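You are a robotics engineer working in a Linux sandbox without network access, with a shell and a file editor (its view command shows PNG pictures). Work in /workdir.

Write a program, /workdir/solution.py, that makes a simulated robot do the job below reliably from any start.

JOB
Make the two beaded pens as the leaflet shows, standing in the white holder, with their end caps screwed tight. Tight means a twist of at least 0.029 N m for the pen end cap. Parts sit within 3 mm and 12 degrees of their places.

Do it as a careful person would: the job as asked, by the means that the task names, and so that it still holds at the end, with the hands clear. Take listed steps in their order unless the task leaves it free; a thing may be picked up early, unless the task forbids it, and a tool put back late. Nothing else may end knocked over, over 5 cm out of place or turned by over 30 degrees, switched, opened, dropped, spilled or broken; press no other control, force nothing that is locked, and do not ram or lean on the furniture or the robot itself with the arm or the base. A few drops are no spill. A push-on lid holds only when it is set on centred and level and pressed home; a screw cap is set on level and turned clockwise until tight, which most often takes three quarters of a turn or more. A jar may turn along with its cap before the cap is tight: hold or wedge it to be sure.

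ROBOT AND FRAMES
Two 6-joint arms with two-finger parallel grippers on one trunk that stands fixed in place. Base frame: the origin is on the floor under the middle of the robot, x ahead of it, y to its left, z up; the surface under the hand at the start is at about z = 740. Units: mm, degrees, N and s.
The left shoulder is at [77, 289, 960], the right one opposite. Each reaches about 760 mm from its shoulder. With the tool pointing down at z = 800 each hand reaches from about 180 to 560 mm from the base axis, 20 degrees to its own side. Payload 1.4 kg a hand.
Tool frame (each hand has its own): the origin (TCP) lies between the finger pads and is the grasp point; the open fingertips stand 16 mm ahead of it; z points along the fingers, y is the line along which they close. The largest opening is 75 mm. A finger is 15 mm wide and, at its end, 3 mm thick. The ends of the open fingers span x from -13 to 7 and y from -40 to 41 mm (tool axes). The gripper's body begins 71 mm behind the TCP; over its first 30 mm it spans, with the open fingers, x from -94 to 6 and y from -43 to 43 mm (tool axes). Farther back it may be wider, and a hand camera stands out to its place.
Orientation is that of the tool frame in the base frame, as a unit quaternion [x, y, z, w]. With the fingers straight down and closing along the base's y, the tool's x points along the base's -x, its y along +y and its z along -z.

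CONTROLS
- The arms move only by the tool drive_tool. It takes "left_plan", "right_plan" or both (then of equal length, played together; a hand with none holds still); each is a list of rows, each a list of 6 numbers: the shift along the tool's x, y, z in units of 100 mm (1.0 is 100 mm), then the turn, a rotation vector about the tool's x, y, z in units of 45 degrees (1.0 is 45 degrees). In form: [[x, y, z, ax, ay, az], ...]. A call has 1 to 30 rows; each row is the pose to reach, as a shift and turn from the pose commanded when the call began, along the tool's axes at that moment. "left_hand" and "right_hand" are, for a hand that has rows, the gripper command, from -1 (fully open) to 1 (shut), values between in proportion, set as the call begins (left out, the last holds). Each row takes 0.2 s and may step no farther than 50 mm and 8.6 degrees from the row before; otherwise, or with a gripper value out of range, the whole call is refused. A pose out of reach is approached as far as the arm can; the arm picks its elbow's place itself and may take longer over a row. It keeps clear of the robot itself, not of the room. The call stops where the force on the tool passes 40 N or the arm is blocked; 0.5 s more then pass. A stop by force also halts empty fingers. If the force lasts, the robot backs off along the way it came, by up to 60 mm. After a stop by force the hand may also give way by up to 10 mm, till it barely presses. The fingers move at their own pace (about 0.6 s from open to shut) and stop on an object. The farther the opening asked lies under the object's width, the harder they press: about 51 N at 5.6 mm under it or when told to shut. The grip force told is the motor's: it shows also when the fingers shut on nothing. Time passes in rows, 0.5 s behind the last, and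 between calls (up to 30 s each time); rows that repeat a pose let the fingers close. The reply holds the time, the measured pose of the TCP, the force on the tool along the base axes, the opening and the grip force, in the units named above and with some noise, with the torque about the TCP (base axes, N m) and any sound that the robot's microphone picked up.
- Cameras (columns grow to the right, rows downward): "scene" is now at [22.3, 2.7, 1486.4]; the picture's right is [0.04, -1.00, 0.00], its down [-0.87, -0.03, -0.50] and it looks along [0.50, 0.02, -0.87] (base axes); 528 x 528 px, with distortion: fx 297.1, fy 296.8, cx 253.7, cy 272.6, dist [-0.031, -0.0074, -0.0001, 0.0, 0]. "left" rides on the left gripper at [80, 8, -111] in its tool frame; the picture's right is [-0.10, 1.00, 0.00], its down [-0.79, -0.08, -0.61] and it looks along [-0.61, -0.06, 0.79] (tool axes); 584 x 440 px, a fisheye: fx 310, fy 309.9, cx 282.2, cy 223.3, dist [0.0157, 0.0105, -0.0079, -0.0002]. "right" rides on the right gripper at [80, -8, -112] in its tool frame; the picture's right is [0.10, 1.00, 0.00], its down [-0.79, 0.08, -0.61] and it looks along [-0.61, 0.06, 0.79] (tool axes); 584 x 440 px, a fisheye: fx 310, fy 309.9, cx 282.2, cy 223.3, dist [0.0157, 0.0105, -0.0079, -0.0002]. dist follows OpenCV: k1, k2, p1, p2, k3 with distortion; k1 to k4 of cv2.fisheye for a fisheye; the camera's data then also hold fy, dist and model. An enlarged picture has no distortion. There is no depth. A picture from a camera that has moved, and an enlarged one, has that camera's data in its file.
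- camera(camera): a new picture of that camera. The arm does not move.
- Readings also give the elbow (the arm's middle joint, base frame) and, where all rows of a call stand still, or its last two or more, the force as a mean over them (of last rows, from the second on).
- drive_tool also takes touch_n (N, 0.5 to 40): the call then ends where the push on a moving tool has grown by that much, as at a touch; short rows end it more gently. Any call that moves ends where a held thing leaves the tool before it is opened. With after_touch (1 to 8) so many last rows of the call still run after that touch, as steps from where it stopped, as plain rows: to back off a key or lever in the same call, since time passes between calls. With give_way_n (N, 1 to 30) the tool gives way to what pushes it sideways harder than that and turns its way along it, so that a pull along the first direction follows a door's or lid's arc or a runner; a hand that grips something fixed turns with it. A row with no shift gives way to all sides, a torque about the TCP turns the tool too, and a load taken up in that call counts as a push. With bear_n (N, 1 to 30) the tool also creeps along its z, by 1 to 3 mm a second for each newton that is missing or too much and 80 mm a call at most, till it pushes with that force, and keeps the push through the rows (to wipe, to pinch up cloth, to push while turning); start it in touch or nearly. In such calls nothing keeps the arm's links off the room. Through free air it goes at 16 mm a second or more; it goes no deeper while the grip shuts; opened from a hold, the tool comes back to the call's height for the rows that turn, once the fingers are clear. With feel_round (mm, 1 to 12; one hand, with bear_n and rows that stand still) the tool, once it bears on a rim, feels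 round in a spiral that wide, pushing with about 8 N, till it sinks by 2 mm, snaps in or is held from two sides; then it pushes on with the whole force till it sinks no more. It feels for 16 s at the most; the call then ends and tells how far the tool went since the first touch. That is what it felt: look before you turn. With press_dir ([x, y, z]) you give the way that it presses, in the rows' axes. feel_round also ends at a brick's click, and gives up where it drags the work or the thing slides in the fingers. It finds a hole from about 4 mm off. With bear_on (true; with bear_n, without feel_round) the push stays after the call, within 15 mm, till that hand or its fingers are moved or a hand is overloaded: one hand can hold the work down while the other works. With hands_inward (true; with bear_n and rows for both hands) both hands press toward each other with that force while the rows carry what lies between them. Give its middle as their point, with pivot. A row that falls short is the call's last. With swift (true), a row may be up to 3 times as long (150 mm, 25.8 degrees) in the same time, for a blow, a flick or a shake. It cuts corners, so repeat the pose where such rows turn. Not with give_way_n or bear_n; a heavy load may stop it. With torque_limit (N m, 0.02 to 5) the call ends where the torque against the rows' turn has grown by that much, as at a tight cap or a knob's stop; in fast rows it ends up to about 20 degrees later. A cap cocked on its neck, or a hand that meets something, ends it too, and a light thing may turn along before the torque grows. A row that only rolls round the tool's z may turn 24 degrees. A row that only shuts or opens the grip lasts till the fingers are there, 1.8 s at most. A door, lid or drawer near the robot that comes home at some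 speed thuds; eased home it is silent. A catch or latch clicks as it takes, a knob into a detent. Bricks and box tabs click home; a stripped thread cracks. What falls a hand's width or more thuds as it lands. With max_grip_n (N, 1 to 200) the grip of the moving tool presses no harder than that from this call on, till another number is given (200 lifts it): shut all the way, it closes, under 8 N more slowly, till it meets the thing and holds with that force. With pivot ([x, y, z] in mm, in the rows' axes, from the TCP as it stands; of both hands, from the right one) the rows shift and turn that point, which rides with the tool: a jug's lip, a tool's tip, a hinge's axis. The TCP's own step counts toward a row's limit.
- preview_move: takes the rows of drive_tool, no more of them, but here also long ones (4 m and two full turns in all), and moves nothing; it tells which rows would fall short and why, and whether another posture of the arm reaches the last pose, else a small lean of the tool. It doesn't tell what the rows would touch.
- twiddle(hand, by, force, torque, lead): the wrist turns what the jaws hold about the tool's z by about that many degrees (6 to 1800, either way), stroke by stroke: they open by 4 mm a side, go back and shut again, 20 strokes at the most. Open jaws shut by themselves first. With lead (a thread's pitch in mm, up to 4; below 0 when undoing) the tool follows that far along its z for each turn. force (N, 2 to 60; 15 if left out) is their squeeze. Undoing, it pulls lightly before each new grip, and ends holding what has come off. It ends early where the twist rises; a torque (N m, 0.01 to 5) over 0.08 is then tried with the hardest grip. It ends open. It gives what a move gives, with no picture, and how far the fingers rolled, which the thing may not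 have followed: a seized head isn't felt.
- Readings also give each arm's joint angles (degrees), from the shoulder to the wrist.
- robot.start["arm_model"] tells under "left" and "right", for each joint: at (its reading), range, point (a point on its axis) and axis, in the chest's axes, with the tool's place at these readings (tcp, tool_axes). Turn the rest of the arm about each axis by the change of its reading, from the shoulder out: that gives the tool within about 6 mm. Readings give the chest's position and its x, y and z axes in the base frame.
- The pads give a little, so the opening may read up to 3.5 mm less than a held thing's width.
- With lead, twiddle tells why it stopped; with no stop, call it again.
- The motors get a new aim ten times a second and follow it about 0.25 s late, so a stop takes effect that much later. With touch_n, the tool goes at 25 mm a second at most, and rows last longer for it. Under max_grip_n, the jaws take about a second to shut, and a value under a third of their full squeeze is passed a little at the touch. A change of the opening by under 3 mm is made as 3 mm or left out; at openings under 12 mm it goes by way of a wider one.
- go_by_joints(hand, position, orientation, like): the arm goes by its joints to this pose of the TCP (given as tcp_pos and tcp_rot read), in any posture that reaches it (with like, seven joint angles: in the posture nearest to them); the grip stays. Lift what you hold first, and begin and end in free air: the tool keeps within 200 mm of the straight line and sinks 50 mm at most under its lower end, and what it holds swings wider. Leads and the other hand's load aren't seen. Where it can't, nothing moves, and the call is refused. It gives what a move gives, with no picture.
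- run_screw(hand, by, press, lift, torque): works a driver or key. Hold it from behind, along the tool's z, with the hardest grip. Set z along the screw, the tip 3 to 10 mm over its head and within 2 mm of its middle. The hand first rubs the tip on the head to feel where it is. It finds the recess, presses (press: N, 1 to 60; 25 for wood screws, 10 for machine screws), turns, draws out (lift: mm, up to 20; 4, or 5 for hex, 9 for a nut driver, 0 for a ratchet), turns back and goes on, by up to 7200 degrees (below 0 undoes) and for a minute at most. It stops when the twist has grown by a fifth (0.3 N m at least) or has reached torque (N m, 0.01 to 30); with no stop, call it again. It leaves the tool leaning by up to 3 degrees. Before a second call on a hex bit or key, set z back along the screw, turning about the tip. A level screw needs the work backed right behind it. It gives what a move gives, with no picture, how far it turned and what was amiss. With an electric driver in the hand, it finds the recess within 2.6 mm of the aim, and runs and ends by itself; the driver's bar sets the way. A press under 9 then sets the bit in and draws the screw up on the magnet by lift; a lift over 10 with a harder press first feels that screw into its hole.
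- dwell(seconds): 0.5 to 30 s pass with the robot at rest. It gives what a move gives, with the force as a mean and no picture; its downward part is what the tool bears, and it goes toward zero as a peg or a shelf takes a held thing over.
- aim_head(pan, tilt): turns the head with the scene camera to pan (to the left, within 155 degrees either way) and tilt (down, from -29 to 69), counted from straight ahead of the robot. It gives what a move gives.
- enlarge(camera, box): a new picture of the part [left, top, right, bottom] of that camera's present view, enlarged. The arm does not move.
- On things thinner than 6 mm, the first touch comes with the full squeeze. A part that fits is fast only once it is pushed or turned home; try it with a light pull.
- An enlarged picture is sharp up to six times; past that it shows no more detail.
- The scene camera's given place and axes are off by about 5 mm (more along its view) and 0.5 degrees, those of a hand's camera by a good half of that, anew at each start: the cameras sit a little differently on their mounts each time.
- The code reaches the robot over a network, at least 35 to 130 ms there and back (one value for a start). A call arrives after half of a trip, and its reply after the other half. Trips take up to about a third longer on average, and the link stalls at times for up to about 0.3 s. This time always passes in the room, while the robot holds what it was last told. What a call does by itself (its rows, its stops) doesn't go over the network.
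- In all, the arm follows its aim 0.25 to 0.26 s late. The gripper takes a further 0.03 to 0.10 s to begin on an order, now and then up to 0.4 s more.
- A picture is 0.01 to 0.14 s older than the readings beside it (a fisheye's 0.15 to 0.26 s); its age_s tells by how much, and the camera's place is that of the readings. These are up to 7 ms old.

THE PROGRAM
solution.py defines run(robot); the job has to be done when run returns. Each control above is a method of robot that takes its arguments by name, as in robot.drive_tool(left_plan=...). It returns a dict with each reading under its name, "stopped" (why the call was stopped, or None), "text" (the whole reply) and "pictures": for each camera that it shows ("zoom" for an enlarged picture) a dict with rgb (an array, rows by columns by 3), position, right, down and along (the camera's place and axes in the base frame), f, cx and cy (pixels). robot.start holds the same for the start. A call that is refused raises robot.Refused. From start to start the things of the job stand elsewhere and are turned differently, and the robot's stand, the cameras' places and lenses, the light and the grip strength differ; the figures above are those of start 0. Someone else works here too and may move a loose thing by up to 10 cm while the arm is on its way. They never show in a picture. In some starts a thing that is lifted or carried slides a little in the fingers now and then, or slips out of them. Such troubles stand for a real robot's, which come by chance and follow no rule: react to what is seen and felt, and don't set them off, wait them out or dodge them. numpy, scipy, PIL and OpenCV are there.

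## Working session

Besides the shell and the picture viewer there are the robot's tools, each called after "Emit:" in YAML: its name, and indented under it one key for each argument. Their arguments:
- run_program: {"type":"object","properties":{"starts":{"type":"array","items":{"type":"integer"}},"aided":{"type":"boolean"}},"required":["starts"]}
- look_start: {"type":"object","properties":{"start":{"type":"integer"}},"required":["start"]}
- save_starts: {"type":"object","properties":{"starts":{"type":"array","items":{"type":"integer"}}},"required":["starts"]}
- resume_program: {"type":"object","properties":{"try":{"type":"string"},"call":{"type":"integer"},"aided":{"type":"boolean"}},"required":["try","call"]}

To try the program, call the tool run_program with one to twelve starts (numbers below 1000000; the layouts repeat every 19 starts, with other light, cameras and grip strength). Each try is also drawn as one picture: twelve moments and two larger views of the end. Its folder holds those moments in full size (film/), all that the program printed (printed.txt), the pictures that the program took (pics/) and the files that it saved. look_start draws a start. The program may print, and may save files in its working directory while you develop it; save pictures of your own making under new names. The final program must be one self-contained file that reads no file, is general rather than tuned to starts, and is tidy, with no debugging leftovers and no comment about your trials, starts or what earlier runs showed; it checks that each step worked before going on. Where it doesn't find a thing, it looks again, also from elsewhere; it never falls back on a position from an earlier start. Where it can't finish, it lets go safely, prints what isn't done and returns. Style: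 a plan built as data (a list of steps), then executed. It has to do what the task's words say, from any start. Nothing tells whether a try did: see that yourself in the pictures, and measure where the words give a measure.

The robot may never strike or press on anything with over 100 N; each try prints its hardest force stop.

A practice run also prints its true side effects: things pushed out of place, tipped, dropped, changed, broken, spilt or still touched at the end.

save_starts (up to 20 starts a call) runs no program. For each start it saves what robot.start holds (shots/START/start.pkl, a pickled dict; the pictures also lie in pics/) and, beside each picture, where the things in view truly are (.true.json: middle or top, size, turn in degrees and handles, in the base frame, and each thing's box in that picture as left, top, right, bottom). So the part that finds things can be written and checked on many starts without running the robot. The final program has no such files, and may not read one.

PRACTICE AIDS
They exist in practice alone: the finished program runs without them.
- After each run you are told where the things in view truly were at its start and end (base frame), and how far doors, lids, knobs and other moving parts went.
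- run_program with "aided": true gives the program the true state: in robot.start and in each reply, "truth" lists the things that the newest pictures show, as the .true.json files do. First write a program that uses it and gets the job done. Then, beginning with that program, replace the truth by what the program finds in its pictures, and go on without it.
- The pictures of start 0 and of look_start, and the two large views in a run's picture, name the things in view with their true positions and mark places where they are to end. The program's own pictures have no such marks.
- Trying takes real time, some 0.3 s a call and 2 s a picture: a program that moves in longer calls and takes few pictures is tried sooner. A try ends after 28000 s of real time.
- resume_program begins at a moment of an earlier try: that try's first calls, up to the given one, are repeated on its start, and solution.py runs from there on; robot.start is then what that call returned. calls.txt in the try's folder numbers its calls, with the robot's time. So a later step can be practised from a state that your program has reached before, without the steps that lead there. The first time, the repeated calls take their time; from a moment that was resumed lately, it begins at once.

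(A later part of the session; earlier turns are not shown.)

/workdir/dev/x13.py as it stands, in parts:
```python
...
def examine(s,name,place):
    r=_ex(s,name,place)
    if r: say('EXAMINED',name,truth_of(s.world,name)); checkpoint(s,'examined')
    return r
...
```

Emit:
run_program:
  starts: [0,2,3,4,5,7,8,9,18,44,51,125]
  aided: true

```text
start 0: the program ran to its end; ended at 1258 s after 731 calls; force stops 0; side effects: none; picture: runs/034_start0/film.png
truly, at the start (base frame, mm): pen holder middle [479.0, 38.0, 760.0], turned 88.0 degrees; beadable pen middle [352.0, 37.0, 764.0], turned -94.0 degrees; faceted bead middle [363.0, -255.0, 769.0], turned -79.0 degrees; flower bead middle [464.0, 204.0, 774.0], turned -68.0 degrees; round bead middle [401.0, -136.0, 769.0], turned -79.0 degrees; beadable pen middle [395.0, 34.0, 764.0], turned -94.0 degrees; round bead middle [422.0, -244.0, 769.0], turned -79.0 degrees; star bead middle [342.0, -147.0, 774.0], turned -79.0 degrees; faceted bead middle [520.0, 226.0, 769.0], turned -68.0 degrees; round bead middle [423.0, 305.0, 769.0], turned -68.0 degrees; pen end cap middle [443.0, 254.0, 769.0], turned -68.0 degrees; pen end cap middle [412.0, -190.0, 769.0], turned -79.0 degrees; pen rest middle [374.0, 39.0, 752.0], turned -94.0 degrees; heart bead middle [353.0, -201.0, 774.0], turned -79.0 degrees; pin board middle [471.0, 265.0, 754.0], turned -68.0 degrees; pin board middle [382.0, -196.0, 754.0], turned -79.0 degrees
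truly, at the end (base frame, mm): pen holder middle [479.0, 38.0, 760.0], turned 88.0 degrees; beadable pen middle [481.0, 78.0, 822.0], turned -44.0 degrees; round bead middle [481.0, 77.0, 833.0], turned -124.0 degrees; faceted bead middle [491.0, 100.0, 788.0], turned -30.0 degrees; flower bead middle [369.0, 156.0, 744.0], turned 70.0 degrees; round bead middle [481.0, 77.0, 847.0], turned -69.0 degrees; beadable pen middle [396.0, 35.0, 764.0], turned -169.0 degrees; round bead middle [422.0, -244.0, 769.0], turned -79.0 degrees; star bead middle [342.0, -148.0, 774.0], turned -79.0 degrees; faceted bead middle [519.0, 226.0, 769.0], turned -68.0 degrees; round bead middle [422.0, 305.0, 769.0], turned -68.0 degrees; pen end cap middle [481.0, 77.0, 900.0], turned -95.0 degrees; pen end cap middle [411.0, -190.0, 769.0], turned -79.0 degrees; heart bead middle [352.0, -202.0, 774.0], turned -79.0 degrees; cube bead middle [478.0, 328.0, 768.0], turned -68.0 degrees; pin board middle [382.0, -196.0, 754.0], turned -79.0 degrees
thread / white round / pink pen: the white round slipped out
thread / beige faceted / pink pen: the beige faceted slipped out
thread / beige faceted / pink pen: the beige faceted is not to be found
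thread / beige faceted / pink pen: the beige faceted is not where it was
thread / beige faceted / pink pen: the left arm is held up
FAILED ('thread', 'beige faceted', 'pink pen')
thread / yellow flower / pink pen: the yellow flower slipped out
thread / yellow flower / pink pen: the fingers don't come round the yellow flower
thread / yellow flower / pink pen: the fingers don't come round the yellow flower
thread / yellow flower / pink pen: the fingers don't come round the yellow flower
FAILED ('thread', 'yellow flower', 'pink pen')
thread / pink round / pink pen: the pink round slipped out
thread / left cap / pink pen: the left cap slipped out

start 2: the program ran to its end; ended at 923 s after 620 calls; force stops 0; side effects: none; picture: runs/034_start2/film.png
truly, at the start (base frame, mm): pen holder middle [488.0, 78.0, 760.0], turned 78.0 degrees; beadable pen middle [344.0, 128.0, 764.0], turned -83.0 degrees; round bead middle [537.0, 310.0, 769.0], turned -69.0 degrees; faceted bead middle [376.0, -201.0, 769.0], turned -120.0 degrees; flower bead middle [500.0, 238.0, 774.0], turned -69.0 degrees; round bead middle [483.0, -136.0, 769.0], turned -120.0 degrees; beadable pen middle [387.0, 133.0, 764.0], turned -83.0 degrees; round bead middle [428.0, -231.0, 769.0], turned -120.0 degrees; star bead middle [431.0, -106.0, 774.0], turned -120.0 degrees; faceted bead middle [557.0, 258.0, 769.0], turned -69.0 degrees; round bead middle [462.0, 340.0, 769.0], turned -69.0 degrees; pen end cap middle [481.0, 289.0, 769.0], turned -69.0 degrees; pen end cap middle [455.0, -183.0, 769.0], turned -120.0 degrees; short divider middle [390.0, -620.0, 764.0], turned -90.0 degrees; long divider middle [430.0, -620.0, 764.0], turned -90.0 degrees; short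 divider middle [470.0, -620.0, 764.0], turned -90.0 degrees
truly, at the end (base frame, mm): pen holder middle [488.0, 77.0, 760.0], turned 78.0 degrees; beadable pen middle [497.0, 116.0, 822.0], turned -25.0 degrees; round bead middle [497.0, 116.0, 833.0], turned -113.0 degrees; faceted bead middle [497.0, 116.0, 847.0], turned -98.0 degrees; flower bead middle [496.0, 116.0, 866.0], turned -23.0 degrees; round bead middle [497.0, 115.0, 885.0], turned -76.0 degrees; beadable pen middle [387.0, 133.0, 764.0], turned -160.0 degrees; round bead middle [427.0, -231.0, 769.0], turned -120.0 degrees; star bead middle [431.0, -106.0, 774.0], turned -120.0 degrees; faceted bead middle [556.0, 258.0, 769.0], turned -70.0 degrees; pen end cap middle [497.0, 115.0, 900.0], turned 76.0 degrees; pen end cap middle [455.0, -183.0, 769.0], turned -120.0 degrees; cube bead middle [518.0, 361.0, 768.0], turned -70.0 degrees; heart bead middle [403.0, -153.0, 774.0], turned -120.0 degrees; pin board middle [509.0, 299.0, 754.0], turned -70.0 degrees; pin board middle [429.0, -168.0, 754.0], turned -120.0 degrees
thread / white round / pink pen: the white round slipped out
thread / white round / pink pen: the white round is not where it was
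thread / beige faceted / pink pen: the beige faceted slipped out
thread / yellow flower / pink pen: the yellow flower slipped out
thread / pink round / pink pen: the pink round slipped out
thread / left cap / pink pen: the left cap slipped out
thread / left cap / pink pen: no posture for the left cap
thread / left cap / pink pen: the fingers don't come round the left cap

start 3: the program ran to its end; ended at 645 s after 467 calls; force stops 0; side effects: none; picture: runs/034_start3/film.png
truly, at the start (base frame, mm): pen holder middle [518.0, 49.0, 760.0], turned -111.0 degrees; beadable pen middle [347.0, 62.0, 764.0], turned -99.0 degrees; round bead middle [438.0, 278.0, 769.0], turned -77.0 degrees; faceted bead middle [359.0, -258.0, 769.0], turned -80.0 degrees; flower bead middle [392.0, 212.0, 774.0], turned -77.0 degrees; round bead middle [398.0, -139.0, 769.0], turned -80.0 degrees; beadable pen middle [391.0, 55.0, 764.0], turned -99.0 degrees; round bead middle [418.0, -247.0, 769.0], turned -80.0 degrees; star bead middle [339.0, -150.0, 774.0], turned -80.0 degrees; faceted bead middle [450.0, 225.0, 769.0], turned -77.0 degrees; round bead middle [367.0, 318.0, 769.0], turned -77.0 degrees; pen end cap middle [379.0, 265.0, 769.0], turned -77.0 degrees; pen end cap middle [408.0, -193.0, 769.0], turned -80.0 degrees; heart bead middle [349.0, -204.0, 774.0], turned -80.0 degrees; pen rest middle [370.0, 62.0, 752.0], turned -99.0 degrees; pin board middle [378.0, -198.0, 754.0], turned -80.0 degrees
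truly, at the end (base frame, mm): pen holder middle [518.0, 49.0, 760.0], turned -111.0 degrees; beadable pen middle [347.0, 62.0, 764.0], turned -18.0 degrees; faceted bead middle [359.0, -258.0, 769.0], turned -80.0 degrees; round bead middle [398.0, -139.0, 769.0], turned -80.0 degrees; beadable pen middle [505.0, 12.0, 822.0], turned -42.0 degrees; round bead middle [505.0, 12.0, 833.0], turned -25.0 degrees; star bead middle [505.0, 13.0, 852.0], turned -134.0 degrees; faceted bead middle [506.0, 13.0, 871.0], turned 153.0 degrees; round bead middle [506.0, 12.0, 885.0], turned -58.0 degrees; pen end cap middle [507.0, 13.0, 900.0], turned -60.0 degrees; heart bead middle [349.0, -204.0, 774.0], turned -80.0 degrees; pin board middle [408.0, 274.0, 754.0], turned -77.0 degrees; pin board middle [378.0, -198.0, 754.0], turned -80.0 degrees; pen rest middle [370.0, 62.0, 752.0], turned -99.0 degrees; pen leaflet middle [715.0, 224.0, 873.0], turned -95.0 degrees; capsule leaflet middle [691.0, -220.0, 873.0], turned 90.0 degrees
thread / purple round / teal pen: the purple round slipped out
thread / blue star / teal pen: the blue star slipped out
thread / orange faceted / teal pen: the orange faceted slipped out
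thread / green round / teal pen: the green round slipped out
thread / green round / teal pen: the fingers don't come round the green round
thread / right cap / teal pen: the right cap slipped out

start 4: the program ran to its end; ended at 1044 s after 562 calls; force stops 0; side effects: none; picture: runs/034_start4/film.png
truly, at the start (base frame, mm): pen holder middle [544.0, -31.0, 760.0], turned 109.0 degrees; beadable pen middle [362.0, -42.0, 764.0], turned -86.0 degrees; round bead middle [522.0, 186.0, 769.0], turned -95.0 degrees; faceted bead middle [534.0, -331.0, 769.0], turned -84.0 degrees; flower bead middle [458.0, 137.0, 774.0], turned -95.0 degrees; round bead middle [582.0, -215.0, 769.0], turned -84.0 degrees; beadable pen middle [406.0, -39.0, 764.0], turned -86.0 degrees; round bead middle [594.0, -325.0, 769.0], turned -84.0 degrees; star bead middle [522.0, -222.0, 774.0], turned -84.0 degrees; faceted bead middle [517.0, 131.0, 769.0], turned -95.0 degrees; round bead middle [467.0, 246.0, 769.0], turned -95.0 degrees; pen end cap middle [462.0, 191.0, 769.0], turned -95.0 degrees; pen end cap middle [588.0, -270.0, 769.0], turned -84.0 degrees; cube bead middle [526.0, 241.0, 768.0], turned -95.0 degrees; short divider middle [440.0, -720.0, 764.0], turned -90.0 degrees; pin board middle [492.0, 189.0, 754.0], turned -95.0 degrees
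truly, at the end (base frame, mm): pen holder middle [544.0, -31.0, 760.0], turned 109.0 degrees; beadable pen middle [531.0, 6.0, 822.0], turned 52.0 degrees; round bead middle [611.0, 132.0, 747.0], turned -102.0 degrees; faceted bead middle [532.0, 7.0, 833.0], turned 7.0 degrees; flower bead middle [464.0, 125.0, 763.0], turned -135.0 degrees; round bead middle [531.0, 7.0, 847.0], turned -32.0 degrees; beadable pen middle [405.0, -39.0, 764.0], turned -150.0 degrees; round bead middle [594.0, -324.0, 769.0], turned -84.0 degrees; star bead middle [522.0, -222.0, 774.0], turned -84.0 degrees; faceted bead middle [516.0, 132.0, 769.0], turned -93.0 degrees; round bead middle [466.0, 246.0, 769.0], turned -95.0 degrees; pen end cap middle [460.0, 177.0, 762.0], turned -120.0 degrees; pen end cap middle [588.0, -270.0, 769.0], turned -84.0 degrees; heart bead middle [528.0, -276.0, 774.0], turned -84.0 degrees; cube bead middle [526.0, 241.0, 768.0], turned -95.0 degrees; pin board middle [492.0, 189.0, 754.0], turned -95.0 degrees
thread / white round / pink pen: the white round slipped out
thread / white round / pink pen: no posture for the white round
thread / white round / pink pen: no posture for the white round
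thread / white round / pink pen: no posture for the white round
FAILED ('thread', 'white round', 'pink pen')
thread / beige faceted / pink pen: the beige faceted slipped out
thread / yellow flower / pink pen: the yellow flower slipped out
thread / yellow flower / pink pen: the yellow flower is not to be found
thread / yellow flower / pink pen: the yellow flower is not to be found
thread / yellow flower / pink pen: the yellow flower is not to be found
FAILED ('thread', 'yellow flower', 'pink pen')
thread / pink round / pink pen: the pink round slipped out
thread / left cap / pink pen: the left cap slipped out
thread / left cap / pink pen: no posture for the left cap
thread / left cap / pink pen: no posture for the left cap
thread / left cap / pink pen: no posture for the left cap
FAILED ('thread', 'left cap', 'pink pen')

start 5: the program ran to its end; ended at 804 s after 495 calls; force stops 0; side effects: none; picture: runs/034_start5/film.png
truly, at the start (base frame, mm): pen holder middle [509.0, 40.0, 760.0], turned 113.0 degrees; beadable pen middle [356.0, -1.0, 764.0], turned -101.0 degrees; round bead middle [534.0, 322.0, 769.0], turned -91.0 degrees; faceted bead middle [455.0, -262.0, 769.0], turned -89.0 degrees; flower bead middle [473.0, 268.0, 774.0], turned -91.0 degrees; round bead middle [512.0, -150.0, 769.0], turned -89.0 degrees; beadable pen middle [399.0, -9.0, 764.0], turned -101.0 degrees; round bead middle [515.0, -260.0, 769.0], turned -89.0 degrees; star bead middle [452.0, -152.0, 774.0], turned -89.0 degrees; faceted bead middle [533.0, 267.0, 769.0], turned -91.0 degrees; round bead middle [475.0, 378.0, 769.0], turned -91.0 degrees; pen end cap middle [474.0, 323.0, 769.0], turned -91.0 degrees; pen end cap middle [513.0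, -205.0, 769.0], turned -89.0 degrees; heart bead middle [453.0, -207.0, 774.0], turned -89.0 degrees; pen rest middle [378.0, -2.0, 752.0], turned -101.0 degrees; pin board middle [483.0, -206.0, 754.0], turned -89.0 degrees
truly, at the end (base frame, mm): pen holder middle [510.0, 41.0, 760.0], turned 114.0 degrees; beadable pen middle [495.0, 77.0, 822.0], turned -44.0 degrees; round bead middle [519.0, 255.0, 763.0], turned -102.0 degrees; faceted bead middle [496.0, 77.0, 833.0], turned 8.0 degrees; flower bead middle [496.0, 78.0, 852.0], turned -37.0 degrees; round bead middle [497.0, 77.0, 871.0], turned -32.0 degrees; beadable pen middle [399.0, -9.0, 764.0], turned -120.0 degrees; round bead middle [514.0, -260.0, 769.0], turned -89.0 degrees; star bead middle [452.0, -152.0, 774.0], turned -89.0 degrees; faceted bead middle [532.0, 267.0, 769.0], turned -91.0 degrees; round bead middle [474.0, 378.0, 769.0], turned -91.0 degrees; pen end cap middle [498.0, 77.0, 900.0], turned -170.0 degrees; pen end cap middle [513.0, -205.0, 769.0], turned -89.0 degrees; heart bead middle [453.0, -207.0, 774.0], turned -89.0 degrees; cube bead middle [534.0, 377.0, 768.0], turned -91.0 degrees; pin board middle [503.0, 323.0, 754.0], turned -91.0 degrees
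thread / white round / pink pen: the white round slipped out
thread / white round / pink pen: the white round is not to be found
thread / white round / pink pen: the white round is not to be found
thread / white round / pink pen: the white round is not to be found
FAILED ('thread', 'white round', 'pink pen')
thread / beige faceted / pink pen: the beige faceted slipped out
thread / yellow flower / pink pen: the yellow flower slipped out
thread / pink round / pink pen: the pink round slipped out
thread / left cap / pink pen: the left cap slipped out

start 7: the program ran to its end; ended at 976 s after 698 calls; force stops 0; side effects: none; picture: runs/034_start7/film.png
truly, at the start (base frame, mm): pen holder middle [564.0, 39.0, 760.0], turned -75.0 degrees; beadable pen middle [384.0, 36.0, 764.0], turned -73.0 degrees; round bead middle [580.0, 326.0, 769.0], turned -68.0 degrees; faceted bead middle [450.0, -205.0, 769.0], turned -112.0 degrees; flower bead middle [544.0, 253.0, 774.0], turned -68.0 degrees; round bead middle [546.0, -125.0, 769.0], turned -112.0 degrees; beadable pen middle [426.0, 49.0, 764.0], turned -73.0 degrees; round bead middle [505.0, -227.0, 769.0], turned -112.0 degrees; star bead middle [490.0, -103.0, 774.0], turned -112.0 degrees; faceted bead middle [600.0, 275.0, 769.0], turned -68.0 degrees; round bead middle [504.0, 355.0, 769.0], turned -68.0 degrees; pen end cap middle [524.0, 304.0, 769.0], turned -68.0 degrees; pen end cap middle [526.0, -176.0, 769.0], turned -112.0 degrees; heart bead middle [470.0, -154.0, 774.0], turned -112.0 degrees; pin board middle [498.0, -165.0, 754.0], turned -112.0 degrees; pen rest middle [404.0, 45.0, 752.0], turned -73.0 degrees
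truly, at the end (base frame, mm): pen holder middle [565.0, 38.0, 760.0], turned -76.0 degrees; beadable pen middle [383.0, 36.0, 764.0], turned 7.0 degrees; round bead middle [580.0, 326.0, 769.0], turned -68.0 degrees; faceted bead middle [449.0, -205.0, 769.0], turned -112.0 degrees; flower bead middle [544.0, 253.0, 774.0], turned -68.0 degrees; round bead middle [546.0, -126.0, 769.0], turned -112.0 degrees; beadable pen middle [574.0, -1.0, 822.0], turned 37.0 degrees; round bead middle [575.0, -1.0, 833.0], turned 14.0 degrees; star bead middle [574.0, -1.0, 852.0], turned -54.0 degrees; faceted bead middle [367.0, 160.0, 747.0], turned 64.0 degrees; round bead middle [574.0, 0.0, 871.0], turned -93.0 degrees; pen end cap middle [524.0, 304.0, 769.0], turned -68.0 degrees; pen end cap middle [574.0, -1.0, 900.0], turned -81.0 degrees; cube bead middle [560.0, 377.0, 768.0], turned -68.0 degrees; pin board middle [552.0, 315.0, 754.0], turned -68.0 degrees; heart bead middle [470.0, -154.0, 774.0], turned -112.0 degrees
thread / purple round / teal pen: the purple round slipped out
thread / blue star / teal pen: the blue star slipped out
thread / orange faceted / teal pen: the orange faceted slipped out
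thread / orange faceted / teal pen: the left arm was stopped
thread / orange faceted / teal pen: the fingers don't come round the orange faceted
thread / orange faceted / teal pen: the orange faceted does not go over the rod
FAILED ('thread', 'orange faceted', 'teal pen')
thread / green round / teal pen: the green round slipped out
thread / right cap / teal pen: the right cap slipped out

start 8: the program ran to its end; ended at 949 s after 701 calls; force stops 0; side effects: none; picture: runs/034_start8/film.png
truly, at the start (base frame, mm): pen holder middle [551.0, -87.0, 760.0], turned -8.0 degrees; beadable pen middle [385.0, 13.0, 764.0], turned -79.0 degrees; round bead middle [487.0, 233.0, 769.0], turned -100.0 degrees; faceted bead middle [459.0, -286.0, 769.0], turned -89.0 degrees; flower bead middle [419.0, 190.0, 774.0], turned -100.0 degrees; round bead middle [517.0, -175.0, 769.0], turned -89.0 degrees; beadable pen middle [428.0, 22.0, 764.0], turned -79.0 degrees; round bead middle [519.0, -285.0, 769.0], turned -89.0 degrees; star bead middle [457.0, -176.0, 774.0], turned -89.0 degrees; faceted bead middle [478.0, 179.0, 769.0], turned -100.0 degrees; round bead middle [437.0, 298.0, 769.0], turned -100.0 degrees; pen end cap middle [428.0, 243.0, 769.0], turned -100.0 degrees; pen end cap middle [518.0, -230.0, 769.0], turned -89.0 degrees; cube bead middle [496.0, 288.0, 768.0], turned -100.0 degrees; pin board middle [457.0, 238.0, 754.0], turned -100.0 degrees; short divider middle [440.0, -720.0, 764.0], turned -90.0 degrees
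truly, at the end (base frame, mm): pen holder middle [551.0, -87.0, 760.0], turned -9.0 degrees; beadable pen middle [513.0, -82.0, 822.0], turned 42.0 degrees; round bead middle [513.0, -82.0, 833.0], turned -58.0 degrees; faceted bead middle [513.0, -82.0, 847.0], turned -130.0 degrees; flower bead middle [513.0, -82.0, 866.0], turned -47.0 degrees; round bead middle [524.0, -76.0, 787.0], turned -168.0 degrees; beadable pen middle [428.0, 22.0, 764.0], turned -153.0 degrees; round bead middle [519.0, -285.0, 769.0], turned -89.0 degrees; star bead middle [451.0, -177.0, 774.0], turned -55.0 degrees; faceted bead middle [477.0, 180.0, 769.0], turned -99.0 degrees; round bead middle [436.0, 298.0, 769.0], turned -100.0 degrees; pen end cap middle [514.0, -82.0, 900.0], turned -165.0 degrees; pen end cap middle [518.0, -230.0, 769.0], turned -89.0 degrees; heart bead middle [458.0, -231.0, 774.0], turned -89.0 degrees; cube bead middle [495.0, 288.0, 768.0], turned -100.0 degrees; pin board middle [457.0, 239.0, 754.0], turned -100.0 degrees
thread / white round / pink pen: the white round slipped out
thread / beige faceted / pink pen: the beige faceted slipped out
thread / yellow flower / pink pen: the yellow flower slipped out
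thread / pink round / pink pen: the pink round slipped out
thread / pink round / pink pen: the pink round does not go over the rod
thread / pink round / pink pen: the left arm was stopped
thread / pink round / pink pen: the left arm was stopped
FAILED ('thread', 'pink round', 'pink pen')
thread / left cap / pink pen: the left cap slipped out

start 9: the program ran to its end; ended at 648 s after 438 calls; force stops 0; side effects: none; picture: runs/034_start9/film.png
truly, at the start (base frame, mm): pen holder middle [505.0, 85.0, 760.0], turned -8.0 degrees; beadable pen middle [325.0, 37.0, 764.0], turned -77.0 degrees; round bead middle [442.0, 273.0, 769.0], turned -79.0 degrees; faceted bead middle [434.0, -245.0, 769.0], turned -106.0 degrees; flower bead middle [394.0, 208.0, 774.0], turned -79.0 degrees; round bead middle [521.0, -155.0, 769.0], turned -106.0 degrees; beadable pen middle [368.0, 47.0, 764.0], turned -77.0 degrees; round bead middle [492.0, -261.0, 769.0], turned -106.0 degrees; star bead middle [464.0, -139.0, 774.0], turned -106.0 degrees; faceted bead middle [453.0, 219.0, 769.0], turned -79.0 degrees; round bead middle [373.0, 315.0, 769.0], turned -79.0 degrees; pen end cap middle [383.0, 261.0, 769.0], turned -79.0 degrees; pen end cap middle [507.0, -208.0, 769.0], turned -106.0 degrees; pen rest middle [346.0, 45.0, 752.0], turned -77.0 degrees; heart bead middle [449.0, -192.0, 774.0], turned -106.0 degrees; pin board middle [413.0, 267.0, 754.0], turned -79.0 degrees
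truly, at the end (base frame, mm): pen holder middle [505.0, 85.0, 760.0], turned -8.0 degrees; beadable pen middle [326.0, 37.0, 764.0], turned 1.0 degrees; faceted bead middle [434.0, -245.0, 769.0], turned -106.0 degrees; flower bead middle [394.0, 208.0, 774.0], turned -79.0 degrees; round bead middle [521.0, -156.0, 769.0], turned -106.0 degrees; beadable pen middle [546.0, 81.0, 822.0], turned -36.0 degrees; round bead middle [547.0, 81.0, 833.0], turned -106.0 degrees; star bead middle [547.0, 81.0, 852.0], turned -128.0 degrees; faceted bead middle [613.0, 182.0, 747.0], turned 107.0 degrees; round bead middle [547.0, 82.0, 871.0], turned -102.0 degrees; pen end cap middle [548.0, 82.0, 900.0], turned -19.0 degrees; cube bead middle [431.0, 327.0, 768.0], turned -79.0 degrees; pin board middle [413.0, 267.0, 754.0], turned -79.0 degrees; heart bead middle [449.0, -192.0, 774.0], turned -106.0 degrees; pin board middle [478.0, -201.0, 754.0], turned -106.0 degrees; pen leaflet middle [717.0, 252.0, 873.0], turned -85.0 degrees
thread / purple round / teal pen: the purple round slipped out
thread / blue star / teal pen: the blue star slipped out
thread / orange faceted / teal pen: the orange faceted slipped out
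thread / orange faceted / teal pen: no posture for the orange faceted
thread / orange faceted / teal pen: no posture for the orange faceted
thread / orange faceted / teal pen: no posture for the orange faceted
FAILED ('thread', 'orange faceted', 'teal pen')
thread / green round / teal pen: the green round slipped out
thread / right cap / teal pen: the right cap slipped out

start 18: the program ran to its end; ended at 1452 s after 924 calls; force stops 0; side effects: none; picture: runs/034_start18/film.png
truly, at the start (base frame, mm): pen holder middle [547.0, 96.0, 760.0], turned -102.0 degrees; beadable pen middle [377.0, 101.0, 764.0], turned -89.0 degrees; round bead middle [543.0, 328.0, 769.0], turned -69.0 degrees; faceted bead middle [457.0, -214.0, 769.0], turned -86.0 degrees; flower bead middle [506.0, 256.0, 774.0], turned -69.0 degrees; round bead middle [510.0, -100.0, 769.0], turned -86.0 degrees; beadable pen middle [421.0, 102.0, 764.0], turned -89.0 degrees; round bead middle [517.0, -209.0, 769.0], turned -86.0 degrees; star bead middle [450.0, -104.0, 774.0], turned -86.0 degrees; faceted bead middle [562.0, 277.0, 769.0], turned -69.0 degrees; round bead middle [467.0, 358.0, 769.0], turned -69.0 degrees; pen end cap middle [487.0, 307.0, 769.0], turned -69.0 degrees; pen end cap middle [513.0, -155.0, 769.0], turned -86.0 degrees; short divider middle [440.0, -670.0, 764.0], turned -90.0 degrees; cube bead middle [523.0, 379.0, 768.0], turned -69.0 degrees; long divider middle [480.0, -670.0, 764.0], turned -90.0 degrees
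truly, at the end (base frame, mm): pen holder middle [548.0, 96.0, 760.0], turned -102.0 degrees; beadable pen middle [378.0, 101.0, 764.0], turned -14.0 degrees; round bead middle [542.0, 328.0, 769.0], turned -69.0 degrees; faceted bead middle [457.0, -214.0, 769.0], turned -86.0 degrees; flower bead middle [506.0, 256.0, 774.0], turned -69.0 degrees; round bead middle [509.0, -100.0, 769.0], turned -86.0 degrees; beadable pen middle [540.0, 55.0, 822.0], turned -49.0 degrees; round bead middle [540.0, 55.0, 833.0], turned -65.0 degrees; star bead middle [541.0, 54.0, 852.0], turned -53.0 degrees; faceted bead middle [556.0, 202.0, 747.0], turned -82.0 degrees; round bead middle [541.0, 54.0, 871.0], turned 31.0 degrees; pen end cap middle [486.0, 307.0, 769.0], turned -69.0 degrees; pen end cap middle [509.0, -143.0, 762.0], turned -168.0 degrees; pin board middle [514.0, 318.0, 754.0], turned -69.0 degrees; heart bead middle [453.0, -159.0, 774.0], turned -86.0 degrees; pin board middle [483.0, -157.0, 754.0], turned -86.0 degrees
thread / purple round / teal pen: the purple round slipped out
thread / blue star / teal pen: the blue star slipped out
thread / orange faceted / teal pen: the orange faceted slipped out
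thread / orange faceted / teal pen: the orange faceted is not where it was
thread / orange faceted / teal pen: the orange faceted does not go over the rod
thread / orange faceted / teal pen: the orange faceted does not go over the rod
FAILED ('thread', 'orange faceted', 'teal pen')
thread / green round / teal pen: the green round slipped out
thread / right cap / teal pen: the right cap slipped out
thread / right cap / teal pen: the left arm was stopped
thread / right cap / teal pen: the right cap is not where it was
thread / right cap / teal pen: the right cap is not to be found
FAILED ('thread', 'right cap', 'teal pen')

start 44: the program ran to its end; ended at 507 s after 351 calls; force stops 0; side effects: none; picture: runs/034_start44/film.png
truly, at the start (base frame, mm): pen holder middle [517.0, 18.0, 760.0], turned 133.0 degrees; beadable pen middle [322.0, 70.0, 764.0], turned -150.0 degrees; faceted bead middle [317.0, -117.0, 769.0], turned -139.0 degrees; flower bead middle [560.0, 177.0, 774.0], turned -144.0 degrees; round bead middle [439.0, -89.0, 769.0], turned -139.0 degrees; beadable pen middle [344.0, 32.0, 764.0], turned -150.0 degrees; round bead middle [357.0, -162.0, 769.0], turned -139.0 degrees; star bead middle [399.0, -45.0, 774.0], turned -139.0 degrees; faceted bead middle [595.0, 128.0, 769.0], turned -144.0 degrees; round bead middle [648.0, 241.0, 769.0], turned -144.0 degrees; pen end cap middle [604.0, 209.0, 769.0], turned -144.0 degrees; pen end cap middle [398.0, -126.0, 769.0], turned -139.0 degrees; heart bead middle [358.0, -81.0, 774.0], turned -139.0 degrees; capsule leaflet middle [404.0, -362.0, 873.0], turned 45.0 degrees; pin board middle [378.0, -103.0, 754.0], turned -139.0 degrees; pen rest middle [336.0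, 52.0, 752.0], turned -150.0 degrees
truly, at the end (base frame, mm): pen holder middle [517.0, 18.0, 760.0], turned 133.0 degrees; beadable pen middle [322.0, 70.0, 764.0], turned -72.0 degrees; round bead middle [639.0, 160.0, 769.0], turned -144.0 degrees; faceted bead middle [318.0, -115.0, 769.0], turned -136.0 degrees; flower bead middle [560.0, 177.0, 774.0], turned -144.0 degrees; round bead middle [440.0, -89.0, 769.0], turned -139.0 degrees; beadable pen middle [544.0, -12.0, 822.0], turned -19.0 degrees; round bead middle [544.0, -11.0, 833.0], turned -113.0 degrees; star bead middle [384.0, -58.0, 767.0], turned 40.0 degrees; faceted bead middle [595.0, 128.0, 769.0], turned -144.0 degrees; round bead middle [648.0, 241.0, 769.0], turned -144.0 degrees; pen end cap middle [604.0, 209.0, 769.0], turned -144.0 degrees; pen end cap middle [398.0, -124.0, 769.0], turned -139.0 degrees; capsule leaflet middle [419.0, -392.0, 873.0], turned 51.0 degrees; heart bead middle [359.0, -79.0, 774.0], turned -139.0 degrees; pin board middle [379.0, -102.0, 754.0], turned -139.0 degrees
thread / purple round / teal pen: the purple round slipped out
thread / blue star / teal pen: the blue star slipped out
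thread / blue star / teal pen: the blue star is not to be seen at the rod
thread / blue star / teal pen: the blue star is not to be seen at the rod
thread / blue star / teal pen: the blue star is not to be seen at the rod
FAILED ('thread', 'blue star', 'teal pen')
give_up: the right arm is held up
give_up: the right arm is held up
give_up: the right arm is held up
give_up: the right arm is held up
thread / orange faceted / teal pen: the right arm is held up
thread / orange faceted / teal pen: the right arm is held up
thread / orange faceted / teal pen: the right arm is held up
thread / orange faceted / teal pen: the right arm is held up
FAILED ('thread', 'orange faceted', 'teal pen')
give_up: the right arm is held up
give_up: the right arm is held up
give_up: the right arm is held up
give_up: the right arm is held up
thread / green round / teal pen: the right arm is held up
thread / green round / teal pen: the right arm is held up
thread / green round / teal pen: the right arm is held up
thread / green round / teal pen: the right arm is held up
FAILED ('thread', 'green round', 'teal pen')
give_up: the right arm is held up
give_up: the right arm is held up
give_up: the right arm is held up
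give_up: the right arm is held up
thread / right cap / teal pen: the right arm is held up
thread / right cap / teal pen: the right arm is held up
thread / right cap / teal pen: the right arm is held up
thread / right cap / teal pen: the right arm is held up
FAILED ('thread', 'right cap', 'teal pen')
give_up: the right arm is held up
give_up: the right arm is held up
give_up: the right arm is held up
give_up: the right arm is held up
ck.extract_stack()[-2].name!='bring': return tv(hand,target,**k)
                                                                       ~~^^^^^^^^^^^^^^^^^
  File "solution.py", line 904, in travel
    self.move(hand, *best[1][1:])
    ~~~~~~~~~^^^^^^^^^^^^^^^^^^^^
  File "solution.py", line 847, in move
    self.drive(hand, through(stops, step, turn_step, eased=True) + stops[-1:])
    ~~~~~~~~~~^^^^^^^^^^^^^^^^^^^^^^^^^^^^^^^^^^^^^^^^^^^^^^^^^^^^^^^^^^^^^^^^
  File "solution.py", line 842, in drive
    raise Trouble("the %s arm is held up" % hand)
<run_path>.Trouble: the right arm is held up

start 51: the program ran to its end; ended at 982 s after 621 calls; force stops 0; side effects: none; picture: runs/034_start51/film.png
truly, at the start (base frame, mm): pen holder middle [554.0, 18.0, 760.0], turned -56.0 degrees; beadable pen middle [396.0, -14.0, 764.0], turned -92.0 degrees; round bead middle [529.0, 233.0, 769.0], turned -105.0 degrees; faceted bead middle [491.0, -305.0, 769.0], turned -97.0 degrees; flower bead middle [457.0, 195.0, 774.0], turned -105.0 degrees; round bead middle [564.0, -202.0, 769.0], turned -97.0 degrees; beadable pen middle [440.0, -16.0, 764.0], turned -92.0 degrees; round bead middle [551.0, -312.0, 769.0], turned -97.0 degrees; star bead middle [504.0, -195.0, 774.0], turned -97.0 degrees; faceted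 bead middle [515.0, 179.0, 769.0], turned -105.0 degrees; round bead middle [485.0, 301.0, 769.0], turned -105.0 degrees; pen end cap middle [471.0, 248.0, 769.0], turned -105.0 degrees; pen end cap middle [557.0, -257.0, 769.0], turned -97.0 degrees; cube bead middle [543.0, 286.0, 768.0], turned -105.0 degrees; pin board middle [500.0, 240.0, 754.0], turned -105.0 degrees; short divider middle [440.0, -720.0, 764.0], turned -90.0 degrees
truly, at the end (base frame, mm): pen holder middle [554.0, 18.0, 760.0], turned -56.0 degrees; beadable pen middle [533.0, 50.0, 822.0], turned -47.0 degrees; round bead middle [531.0, 188.0, 763.0], turned -113.0 degrees; faceted bead middle [534.0, 49.0, 833.0], turned -154.0 degrees; flower bead middle [533.0, 49.0, 852.0], turned -26.0 degrees; round bead middle [535.0, 48.0, 871.0], turned -33.0 degrees; beadable pen middle [442.0, -15.0, 764.0], turned -168.0 degrees; round bead middle [551.0, -312.0, 769.0], turned -97.0 degrees; star bead middle [504.0, -195.0, 774.0], turned -97.0 degrees; faceted bead middle [515.0, 180.0, 769.0], turned -105.0 degrees; round bead middle [485.0, 302.0, 769.0], turned -105.0 degrees; pen end cap middle [535.0, 47.0, 900.0], turned -175.0 degrees; pen end cap middle [557.0, -257.0, 769.0], turned -97.0 degrees; heart bead middle [498.0, -250.0, 774.0], turned -97.0 degrees; cube bead middle [543.0, 286.0, 768.0], turned -105.0 degrees; pin board middle [500.0, 242.0, 754.0], turned -105.0 degrees
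stand_pen / pink pen: the pink pen does not go into its hole
thread / white round / pink pen: the white round slipped out
thread / white round / pink pen: the white round is not to be found
thread / white round / pink pen: the white round is not to be found
thread / white round / pink pen: the white round is not to be found
FAILED ('thread', 'white round', 'pink pen')
thread / beige faceted / pink pen: the beige faceted slipped out
thread / yellow flower / pink pen: the yellow flower slipped out
thread / pink round / pink pen: the pink round slipped out
thread / left cap / pink pen: the left cap slipped out

start 125: the program ran to its end; ended at 1233 s after 717 calls; force stops 0; side effects: none; picture: runs/034_start125/film.png
truly, at the start (base frame, mm): pen holder middle [447.0, 63.0, 760.0], turned -81.0 degrees; beadable pen middle [280.0, 39.0, 764.0], turned -76.0 degrees; round bead middle [478.0, 321.0, 769.0], turned -93.0 degrees; faceted bead middle [369.0, -211.0, 769.0], turned -106.0 degrees; flower bead middle [416.0, 270.0, 774.0], turned -93.0 degrees; round bead middle [457.0, -122.0, 769.0], turned -106.0 degrees; beadable pen middle [322.0, 50.0, 764.0], turned -76.0 degrees; round bead middle [427.0, -228.0, 769.0], turned -106.0 degrees; star bead middle [400.0, -105.0, 774.0], turned -106.0 degrees; faceted bead middle [476.0, 266.0, 769.0], turned -93.0 degrees; round bead middle [421.0, 379.0, 769.0], turned -93.0 degrees; pen end cap middle [418.0, 324.0, 769.0], turned -93.0 degrees; pen end cap middle [442.0, -175.0, 769.0], turned -106.0 degrees; heart bead middle [384.0, -158.0, 774.0], turned -106.0 degrees; pin board middle [413.0, -166.0, 754.0], turned -106.0 degrees; pen rest middle [300.0, 47.0, 752.0], turned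 -76.0 degrees
truly, at the end (base frame, mm): pen holder middle [447.0, 63.0, 760.0], turned -81.0 degrees; beadable pen middle [280.0, 39.0, 764.0], turned -33.0 degrees; round bead middle [478.0, 321.0, 769.0], turned -93.0 degrees; faceted bead middle [369.0, -211.0, 769.0], turned -106.0 degrees; flower bead middle [415.0, 269.0, 774.0], turned -93.0 degrees; round bead middle [457.0, -122.0, 769.0], turned -106.0 degrees; beadable pen middle [453.0, 23.0, 822.0], turned -32.0 degrees; round bead middle [444.0, -153.0, 763.0], turned -69.0 degrees; star bead middle [335.0, -70.0, 744.0], turned -80.0 degrees; faceted bead middle [442.0, 154.0, 747.0], turned -66.0 degrees; round bead middle [452.0, 22.0, 833.0], turned -76.0 degrees; pen end cap middle [418.0, 324.0, 769.0], turned -93.0 degrees; pen end cap middle [451.0, 21.0, 900.0], turned 29.0 degrees; cube bead middle [480.0, 376.0, 768.0], turned -93.0 degrees; pin board middle [448.0, 322.0, 754.0], turned -93.0 degrees; heart bead middle [384.0, -158.0, 774.0], turned -106.0 degrees
thread / purple round / teal pen: the purple round slipped out
thread / purple round / teal pen: the purple round is not to be seen at the rod
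thread / purple round / teal pen: the purple round is not to be seen at the rod
thread / purple round / teal pen: the purple round is not to be seen at the rod
FAILED ('thread', 'purple round', 'teal pen')
thread / blue star / teal pen: the blue star slipped out
thread / blue star / teal pen: the blue star is not where it was
thread / blue star / teal pen: the blue star is not where it was
thread / blue star / teal pen: the blue star is not where it was
FAILED ('thread', 'blue star', 'teal pen')
thread / orange faceted / teal pen: the orange faceted slipped out
thread / orange faceted / teal pen: the orange faceted is not to be found
thread / orange faceted / teal pen: the orange faceted is not to be found
thread / orange faceted / teal pen: the orange faceted is not to be found
FAILED ('thread', 'orange faceted', 'teal pen')
thread / green round / teal pen: the green round slipped out
thread / right cap / teal pen: the right cap slipped out
```

```bash
cd /workdir; for s in 0 2 3 4 5 7 8 9 18 44 51 125; do echo "--- $s"; grep -E "DROP|EXAMINED|TROUBLE|FAILED|== reposition" runs/034_start$s/log.txt | grep -v "slipped out" | awk '{$2=""; print}' | sed 's/ \+/ /g; s/EXAMINED/EX/; s/heading/hd/; s/TROUBLE/T/' | uniq -f1 | cut -c1-125 | head -28; done
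```

```text
--- 0
70 DROP white round 4 11 [489.95 243.94 840.99]
133 DROP beige faceted 2 17 [ 363.08 -251.18 789.91]
245 == reposition beige faceted
374 FAILED ('thread', 'beige faceted', 'pink pen')
390 DROP yellow flower 2 10 [460.26 196. 825.02]
416 == reposition yellow flower
552 FAILED ('thread', 'yellow flower', 'pink pen')
569 DROP pink round 7 12 [451.88 -1.61 876.33]
653 DROP left cap 6 11 [463.5 161.17 874.48]
--- 2
60 DROP white round 5 9 [511.58 194.36 854.42]
162 DROP beige faceted 9 15 [455.57 9.38 875.67]
228 DROP yellow flower 4 12 [494.5 218.44 840.52]
299 DROP pink round 4 10 [490.53 -51.58 832.72]
391 DROP left cap 6 10 [494.02 167.58 876.77]
457 == reposition left cap
--- 3
60 DROP purple round 6 11 [472.58 -96.59 858.08]
124 DROP blue star 4 17 [ 358.13 -131.15 802.66]
193 DROP orange faceted 2 10 [457.05 211.94 794.99]
259 DROP green round 6 13 [429.68 186.9 840.66]
398 DROP right cap 2 10 [ 427.25 -170.72 799.27]
--- 4
69 DROP white round 3 8 [514.03 134.95 822. ]
94 == reposition white round
140 FAILED ('thread', 'white round', 'pink pen')
157 DROP beige faceted 11 18 [ 521.51 -100.62 878.43]
227 DROP yellow flower 2 14 [441.07 135.75 787.35]
387 FAILED ('thread', 'yellow flower', 'pink pen')
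404 DROP pink round 4 10 [ 553.23 -138.05 826.78]
484 DROP left cap 2 9 [459.04 175.34 798.38]
513 == reposition left cap
559 FAILED ('thread', 'left cap', 'pink pen')
--- 5
67 DROP white round 4 11 [512.94 264.94 818.81]
189 FAILED ('thread', 'white round', 'pink pen')
205 DROP beige faceted 7 15 [ 471.65 -102.46 848.15]
273 DROP yellow flower 4 13 [468.09 234.07 810.74]
350 DROP pink round 3 10 [509.75 -94.72 808.28]
416 DROP left cap 7 11 [489.92 163.06 877.4 ]
--- 7
77 DROP purple round 1 10 [ 503.03 -213.04 784.84]
152 DROP blue star 1 12 [484.51 -92.21 804.61]
222 DROP orange faceted 6 12 [575.36 154.39 845.1 ]
297 == reposition orange faceted
510 FAILED ('thread', 'orange faceted', 'teal pen')
540 DROP green round 3 15 [495.9 337.46 794.68]
628 DROP right cap 2 8 [ 530.26 -137.95 801.21]
--- 8
70 DROP white round 9 13 [503.2 -7.96 888.75]
155 DROP beige faceted 2 9 [ 460.85 -259.9 797.05]
226 DROP yellow flower 2 12 [412.66 176.76 791.52]
291 DROP pink round 4 11 [ 511.96 -169.88 868.9 ]
317 == reposition pink round
561 FAILED ('thread', 'pink round', 'pink pen')
582 DROP left cap 5 14 [447.54 156.12 825.56]
607 == reposition left cap
--- 9
62 DROP purple round 10 14 [525.77 14.95 888.51]
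137 DROP blue star 6 10 [509.16 4.75 870.52]
210 DROP orange faceted 4 10 [460.67 194.67 851.02]
236 == reposition orange faceted
283 FAILED ('thread', 'orange faceted', 'teal pen')
302 DROP green round 6 12 [449.28 200.62 852.5 ]
369 DROP right cap 2 12 [ 501.27 -191.33 791.08]
--- 18
68 DROP purple round 4 11 [ 519.64 -131.69 824.77]
136 DROP blue star 1 11 [ 442.07 -102.35 785.58]
214 DROP orange faceted 4 10 [543.31 202.17 825.45]
239 == reposition orange faceted
558 FAILED ('thread', 'orange faceted', 'teal pen')
582 DROP green round 6 13 [489.58 230.99 845.14]
667 DROP right cap 1 9 [ 506.88 -150.36 785.72]
827 == reposition right cap
921 FAILED ('thread', 'right cap', 'teal pen')
--- 44
64 DROP purple round 6 10 [474.93 -65.53 870.72]
144 DROP blue star 3 10 [395.29 -45.51 830.92]
217 FAILED ('thread', 'blue star', 'teal pen')
257 FAILED ('thread', 'orange faceted', 'teal pen')
293 FAILED ('thread', 'green round', 'teal pen')
330 FAILED ('thread', 'right cap', 'teal pen')
--- 51
110 DROP white round 3 9 [512.32 191.79 814.92]
259 FAILED ('thread', 'white round', 'pink pen')
273 DROP beige faceted 9 16 [499.12 -86.49 867.71]
399 DROP yellow flower 7 15 [471.18 135.55 835.51]
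473 DROP pink round 5 11 [539.63 -91.37 837.29]
555 DROP left cap 3 9 [469.4 206.68 814.48]
--- 125
66 DROP purple round 4 11 [ 426.06 -160.97 822.17]
163 FAILED ('thread', 'purple round', 'teal pen')
187 DROP blue star 2 10 [ 390.38 -105.41 797.48]
295 FAILED ('thread', 'blue star', 'teal pen')
311 DROP orange faceted 1 10 [474.96 255.19 788.39]
551 FAILED ('thread', 'orange faceted', 'teal pen')
565 DROP green round 5 15 [427.65 287.71 814.51]
629 DROP right cap 1 9 [ 430.99 -176.97 787.03]
```

```bash
cd /workdir; grep -c TROUBLE runs/034_start*/log.txt | head -3; grep TROUBLE runs/034_start0/log.txt | head; tail -5 dev/hook.py; grep -n "_ti\b" solution.py; awk '$1>=133 && $1<=175' runs/034_start0/log.txt | cut -c1-150 | head -70
```

```text
runs/034_start0/log.txt:0
runs/034_start125/log.txt:0
runs/034_start18/log.txt:0
    T=[r for r in REC if r[2].get('truth')][-1][2]['truth']
    say('TRUTH',tag,*['%s %s yaw %s tilt %s z %s |'%(t['name'][-6:],t['centre'][:2],t['yaw'],t['tilt'],t['foot_top_z'][0]) for t in T if t['name'] in('pen end cap','beadable pen','pen holder') and (t['centre'][2]>800 or t['name']=='pen holder')])
def resync(m):
    m.world.take_readings(m.robot.start if 'left_tcp_pos' in m.robot.start else m.robot.dwell(seconds=0.5))
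    if not hasattr(m,'aim'): m.aim=dict(m.world.read_pose)
133  177.4 play right 2  at [ 359.9 -250.2  807.1] err [ 1.49 -1.61 -1.08] 0.1 F [-1.4, -0.5, -0.2] w 14.8 11.1  
133  177.4 DROP beige faceted 2 17 [ 363.08 -251.18  789.91]
134  178.6 play right 3 {'max_grip_n': 200, 'right_hand': 0.39} at [ 380.4 -195.3  827.4] err [ 1.55 -1.   -1.42] 0.4 F [-1.3, -2.3, 0.1] w 22.6 0.1  
135  180.8 play right 3 {'max_grip_n': 15, 'right_hand': 1.0} at [ 380.2 -194.8  827.2] err [ 1.35 -0.5  -1.72] 0.2 F [1.0, 0.4, 0.4] w 0.0 15.6  
135  180.8 CHECKPOINT dropped
135  180.8 == recover beige faceted pink pen
135  180.8 == suppose_fall beige faceted pink pen
135  180.8 == land beige faceted pink pen
135  180.8 == disengage
136  181.6 play left 1  at [ 359.5  342.8 1070.1] err [0.1 0.3 0.1] 0.1 F [-0.7, -0.3, -0.4] w 31.9 0.1  
137  182.4 play right 1  at [ 380.3 -195.9  825.7] err [ 0.2 -1.1 -1.5] 0.3 F [-1.4, -0.2, 1.1] w 0.0 15.5  
137  182.4 == find_furniture
137  182.4 == park left
137  182.4 == park right
138  185.4 play right 12  at [ 358.3 -341.5 1069.6] err [ 1.33  0.23 -0.22] 0.2 F [-0.2, 0.2, -0.3] w 0.0 15.6  
141  186.5 == find left board
142  186.5    fit scene left board OK 0.93 [-1.89  1.71 -0.   -0.1  -0.03  0.1 ]
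142  186.5 == find right board
143  186.5    fit scene right board OK 0.94 [-2.22  1.   -0.5   0.03 -0.05  0.26]
143  186.5 == find rest
144  186.5    fit scene rest OK 0.58 [ 0.05  0.44 -0.29 -0.08  0.08  0.36]
144  186.5 == find holder
145  186.5    fit scene holder OK 1.00 [ 1.86 -0.26  0.5  -0.02 -0.03 -0.17]
145  186.5 == thread beige faceted pink pen
145  186.5 == bring beige faceted pink pen
145  186.5 == take_part beige faceted pink pen
145  186.5 == retrieve beige faceted
145  186.5 == park left
145  186.5 == park right
146  186.5 == examine beige faceted
146  186.5 == park left
147  199.7 play right 13  at [ 308.5 -127.9  849.3] err [ 1.65 -2.62 -0.32] 0.5 F [-0.9, -0.8, 0.7] w 0.0 15.6  
148  199.7    fit right right OK 0.98 [-0.32 -0.01 -0.19  0.04 -0.08 -0.01]
148  199.7    fit right right board OK 0.89 [ 1.19 -1.45 -0.91 -0.09 -0.15  0.07]
149  199.7 == park left
150  208.0 play right 5  at [ 363.1 -192.8  891.2] err [ 1.21  0.86 -0.03] 0.6 F [-1.8, -0.1, 0.2] w 0.0 15.4  
151  208.0 == examine beige faceted
151  208.0 == park left
152  219.9 play right 5  at [ 400.1 -137.8  824.5] err [2.18 1.01 2.94] 0.3 F [0.4, -0.1, 0.6] w 0.0 15.3  
153  219.9    fit right right OK 0.98 [-0.24 -0.01 -0.13  0.03 -0.05 -0.01]
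153  219.9    fit right right board OK 0.86 [ 0.43 -0.12 -0.29 -0.16 -0.21 -0.16]
155  230.7 play right 15  at [ 397.1 -140.3  822.4] err [-0.01  0.78  0.01] 0.5 F [-0.8, -0.5, -0.7] w 0.0 15.4  
156  230.7    fit right right OK 0.91 [-0.19 -0.03 -0.11 -0.01 -0.03  0.  ]
156  230.7    fit right right board OK 0.90 [ 0.81  0.56 -0.15 -0.22 -0.2  -0.13]
159  242.2 play right 27  at [ 388.6 -131.8  818.7] err [ 0.    0.26 -1.12] 0.4 F [-0.3, -0.1, 1.1] w 0.0 15.8  
160  242.2    fit right right OK 0.93 [-0.18  0.   -0.1   0.05 -0.05 -0.01]
160  242.2    fit right right board OK 0.92 [ 1.   -0.51 -0.47 -0.23 -0.05 -0.03]
161  242.2 == examine beige faceted
161  242.2 == park left
162  250.6 play right 9  at [338.4 -20.2 805.1] err [0.65 0.47 0.35] 0.3 F [-0.3, 0.1, -0.1] w 0.0 15.4  
163  250.6    fit right right OK 0.95 [-0.17 -0.   -0.06  0.05 -0.06 -0.01]
163  250.6    fit right rest OK 0.76 [-2.02 -1.16  1.59  0.21  0.87  0.47]
164  250.6 == park left
164  250.6 == park right
165  257.6 play right 17  at [ 356.6 -341.8 1067.9] err [-0.2 -0.2 -2.6] 0.4 F [-0.7, -0.7, -0.8] w 0.0 14.9  
166  257.6 == examine beige faceted
166  257.6 == park left
167  269.7 play right 10  at [ 361.  -240.2  847.3] err [-2.2  -2.53 -0.41] 0.2 F [-0.2, 0.5, -0.5] w 0.0 15.5  
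168  269.7    fit right right OK 0.95 [-0.13 -0.01 -0.05  0.03 -0.08 -0.01]
168  269.7    fit right right board OK 0.90 [ 0.49 -1.31 -1.48 -0.56 -0.24  0.16]
170  280.2 play right 16  at [ 368.3 -245.3  822.6] err [2.12 2.05 2.68] 0.6 F [0.3, 0.2, -0.3] w 0.0 15.6  
171  280.2    fit right right OK 0.93 [-0.11 -0.02 -0.05  0.02 -0.04 -0.01]
171  280.2    fit right right board OK 0.92 [ 1.01  0.17 -1.13 -0.57 -0.32 -0.08]
174  291.8 play right 29  at [ 353.1 -246.   817.8] err [-0.25  0.29 -0.61] 0.3 F [-1.9, 0.2, 0.1] w 0.0 15.7  
175  291.8    fit right right OK 0.98 [-0.11 -0.03 -0.05  0.04 -0.06 -0.01]
175  291.8    fit right right board OK 0.89 [ 1.91 -0.77 -2.21 -0.47 -0.23 -0.16]
```

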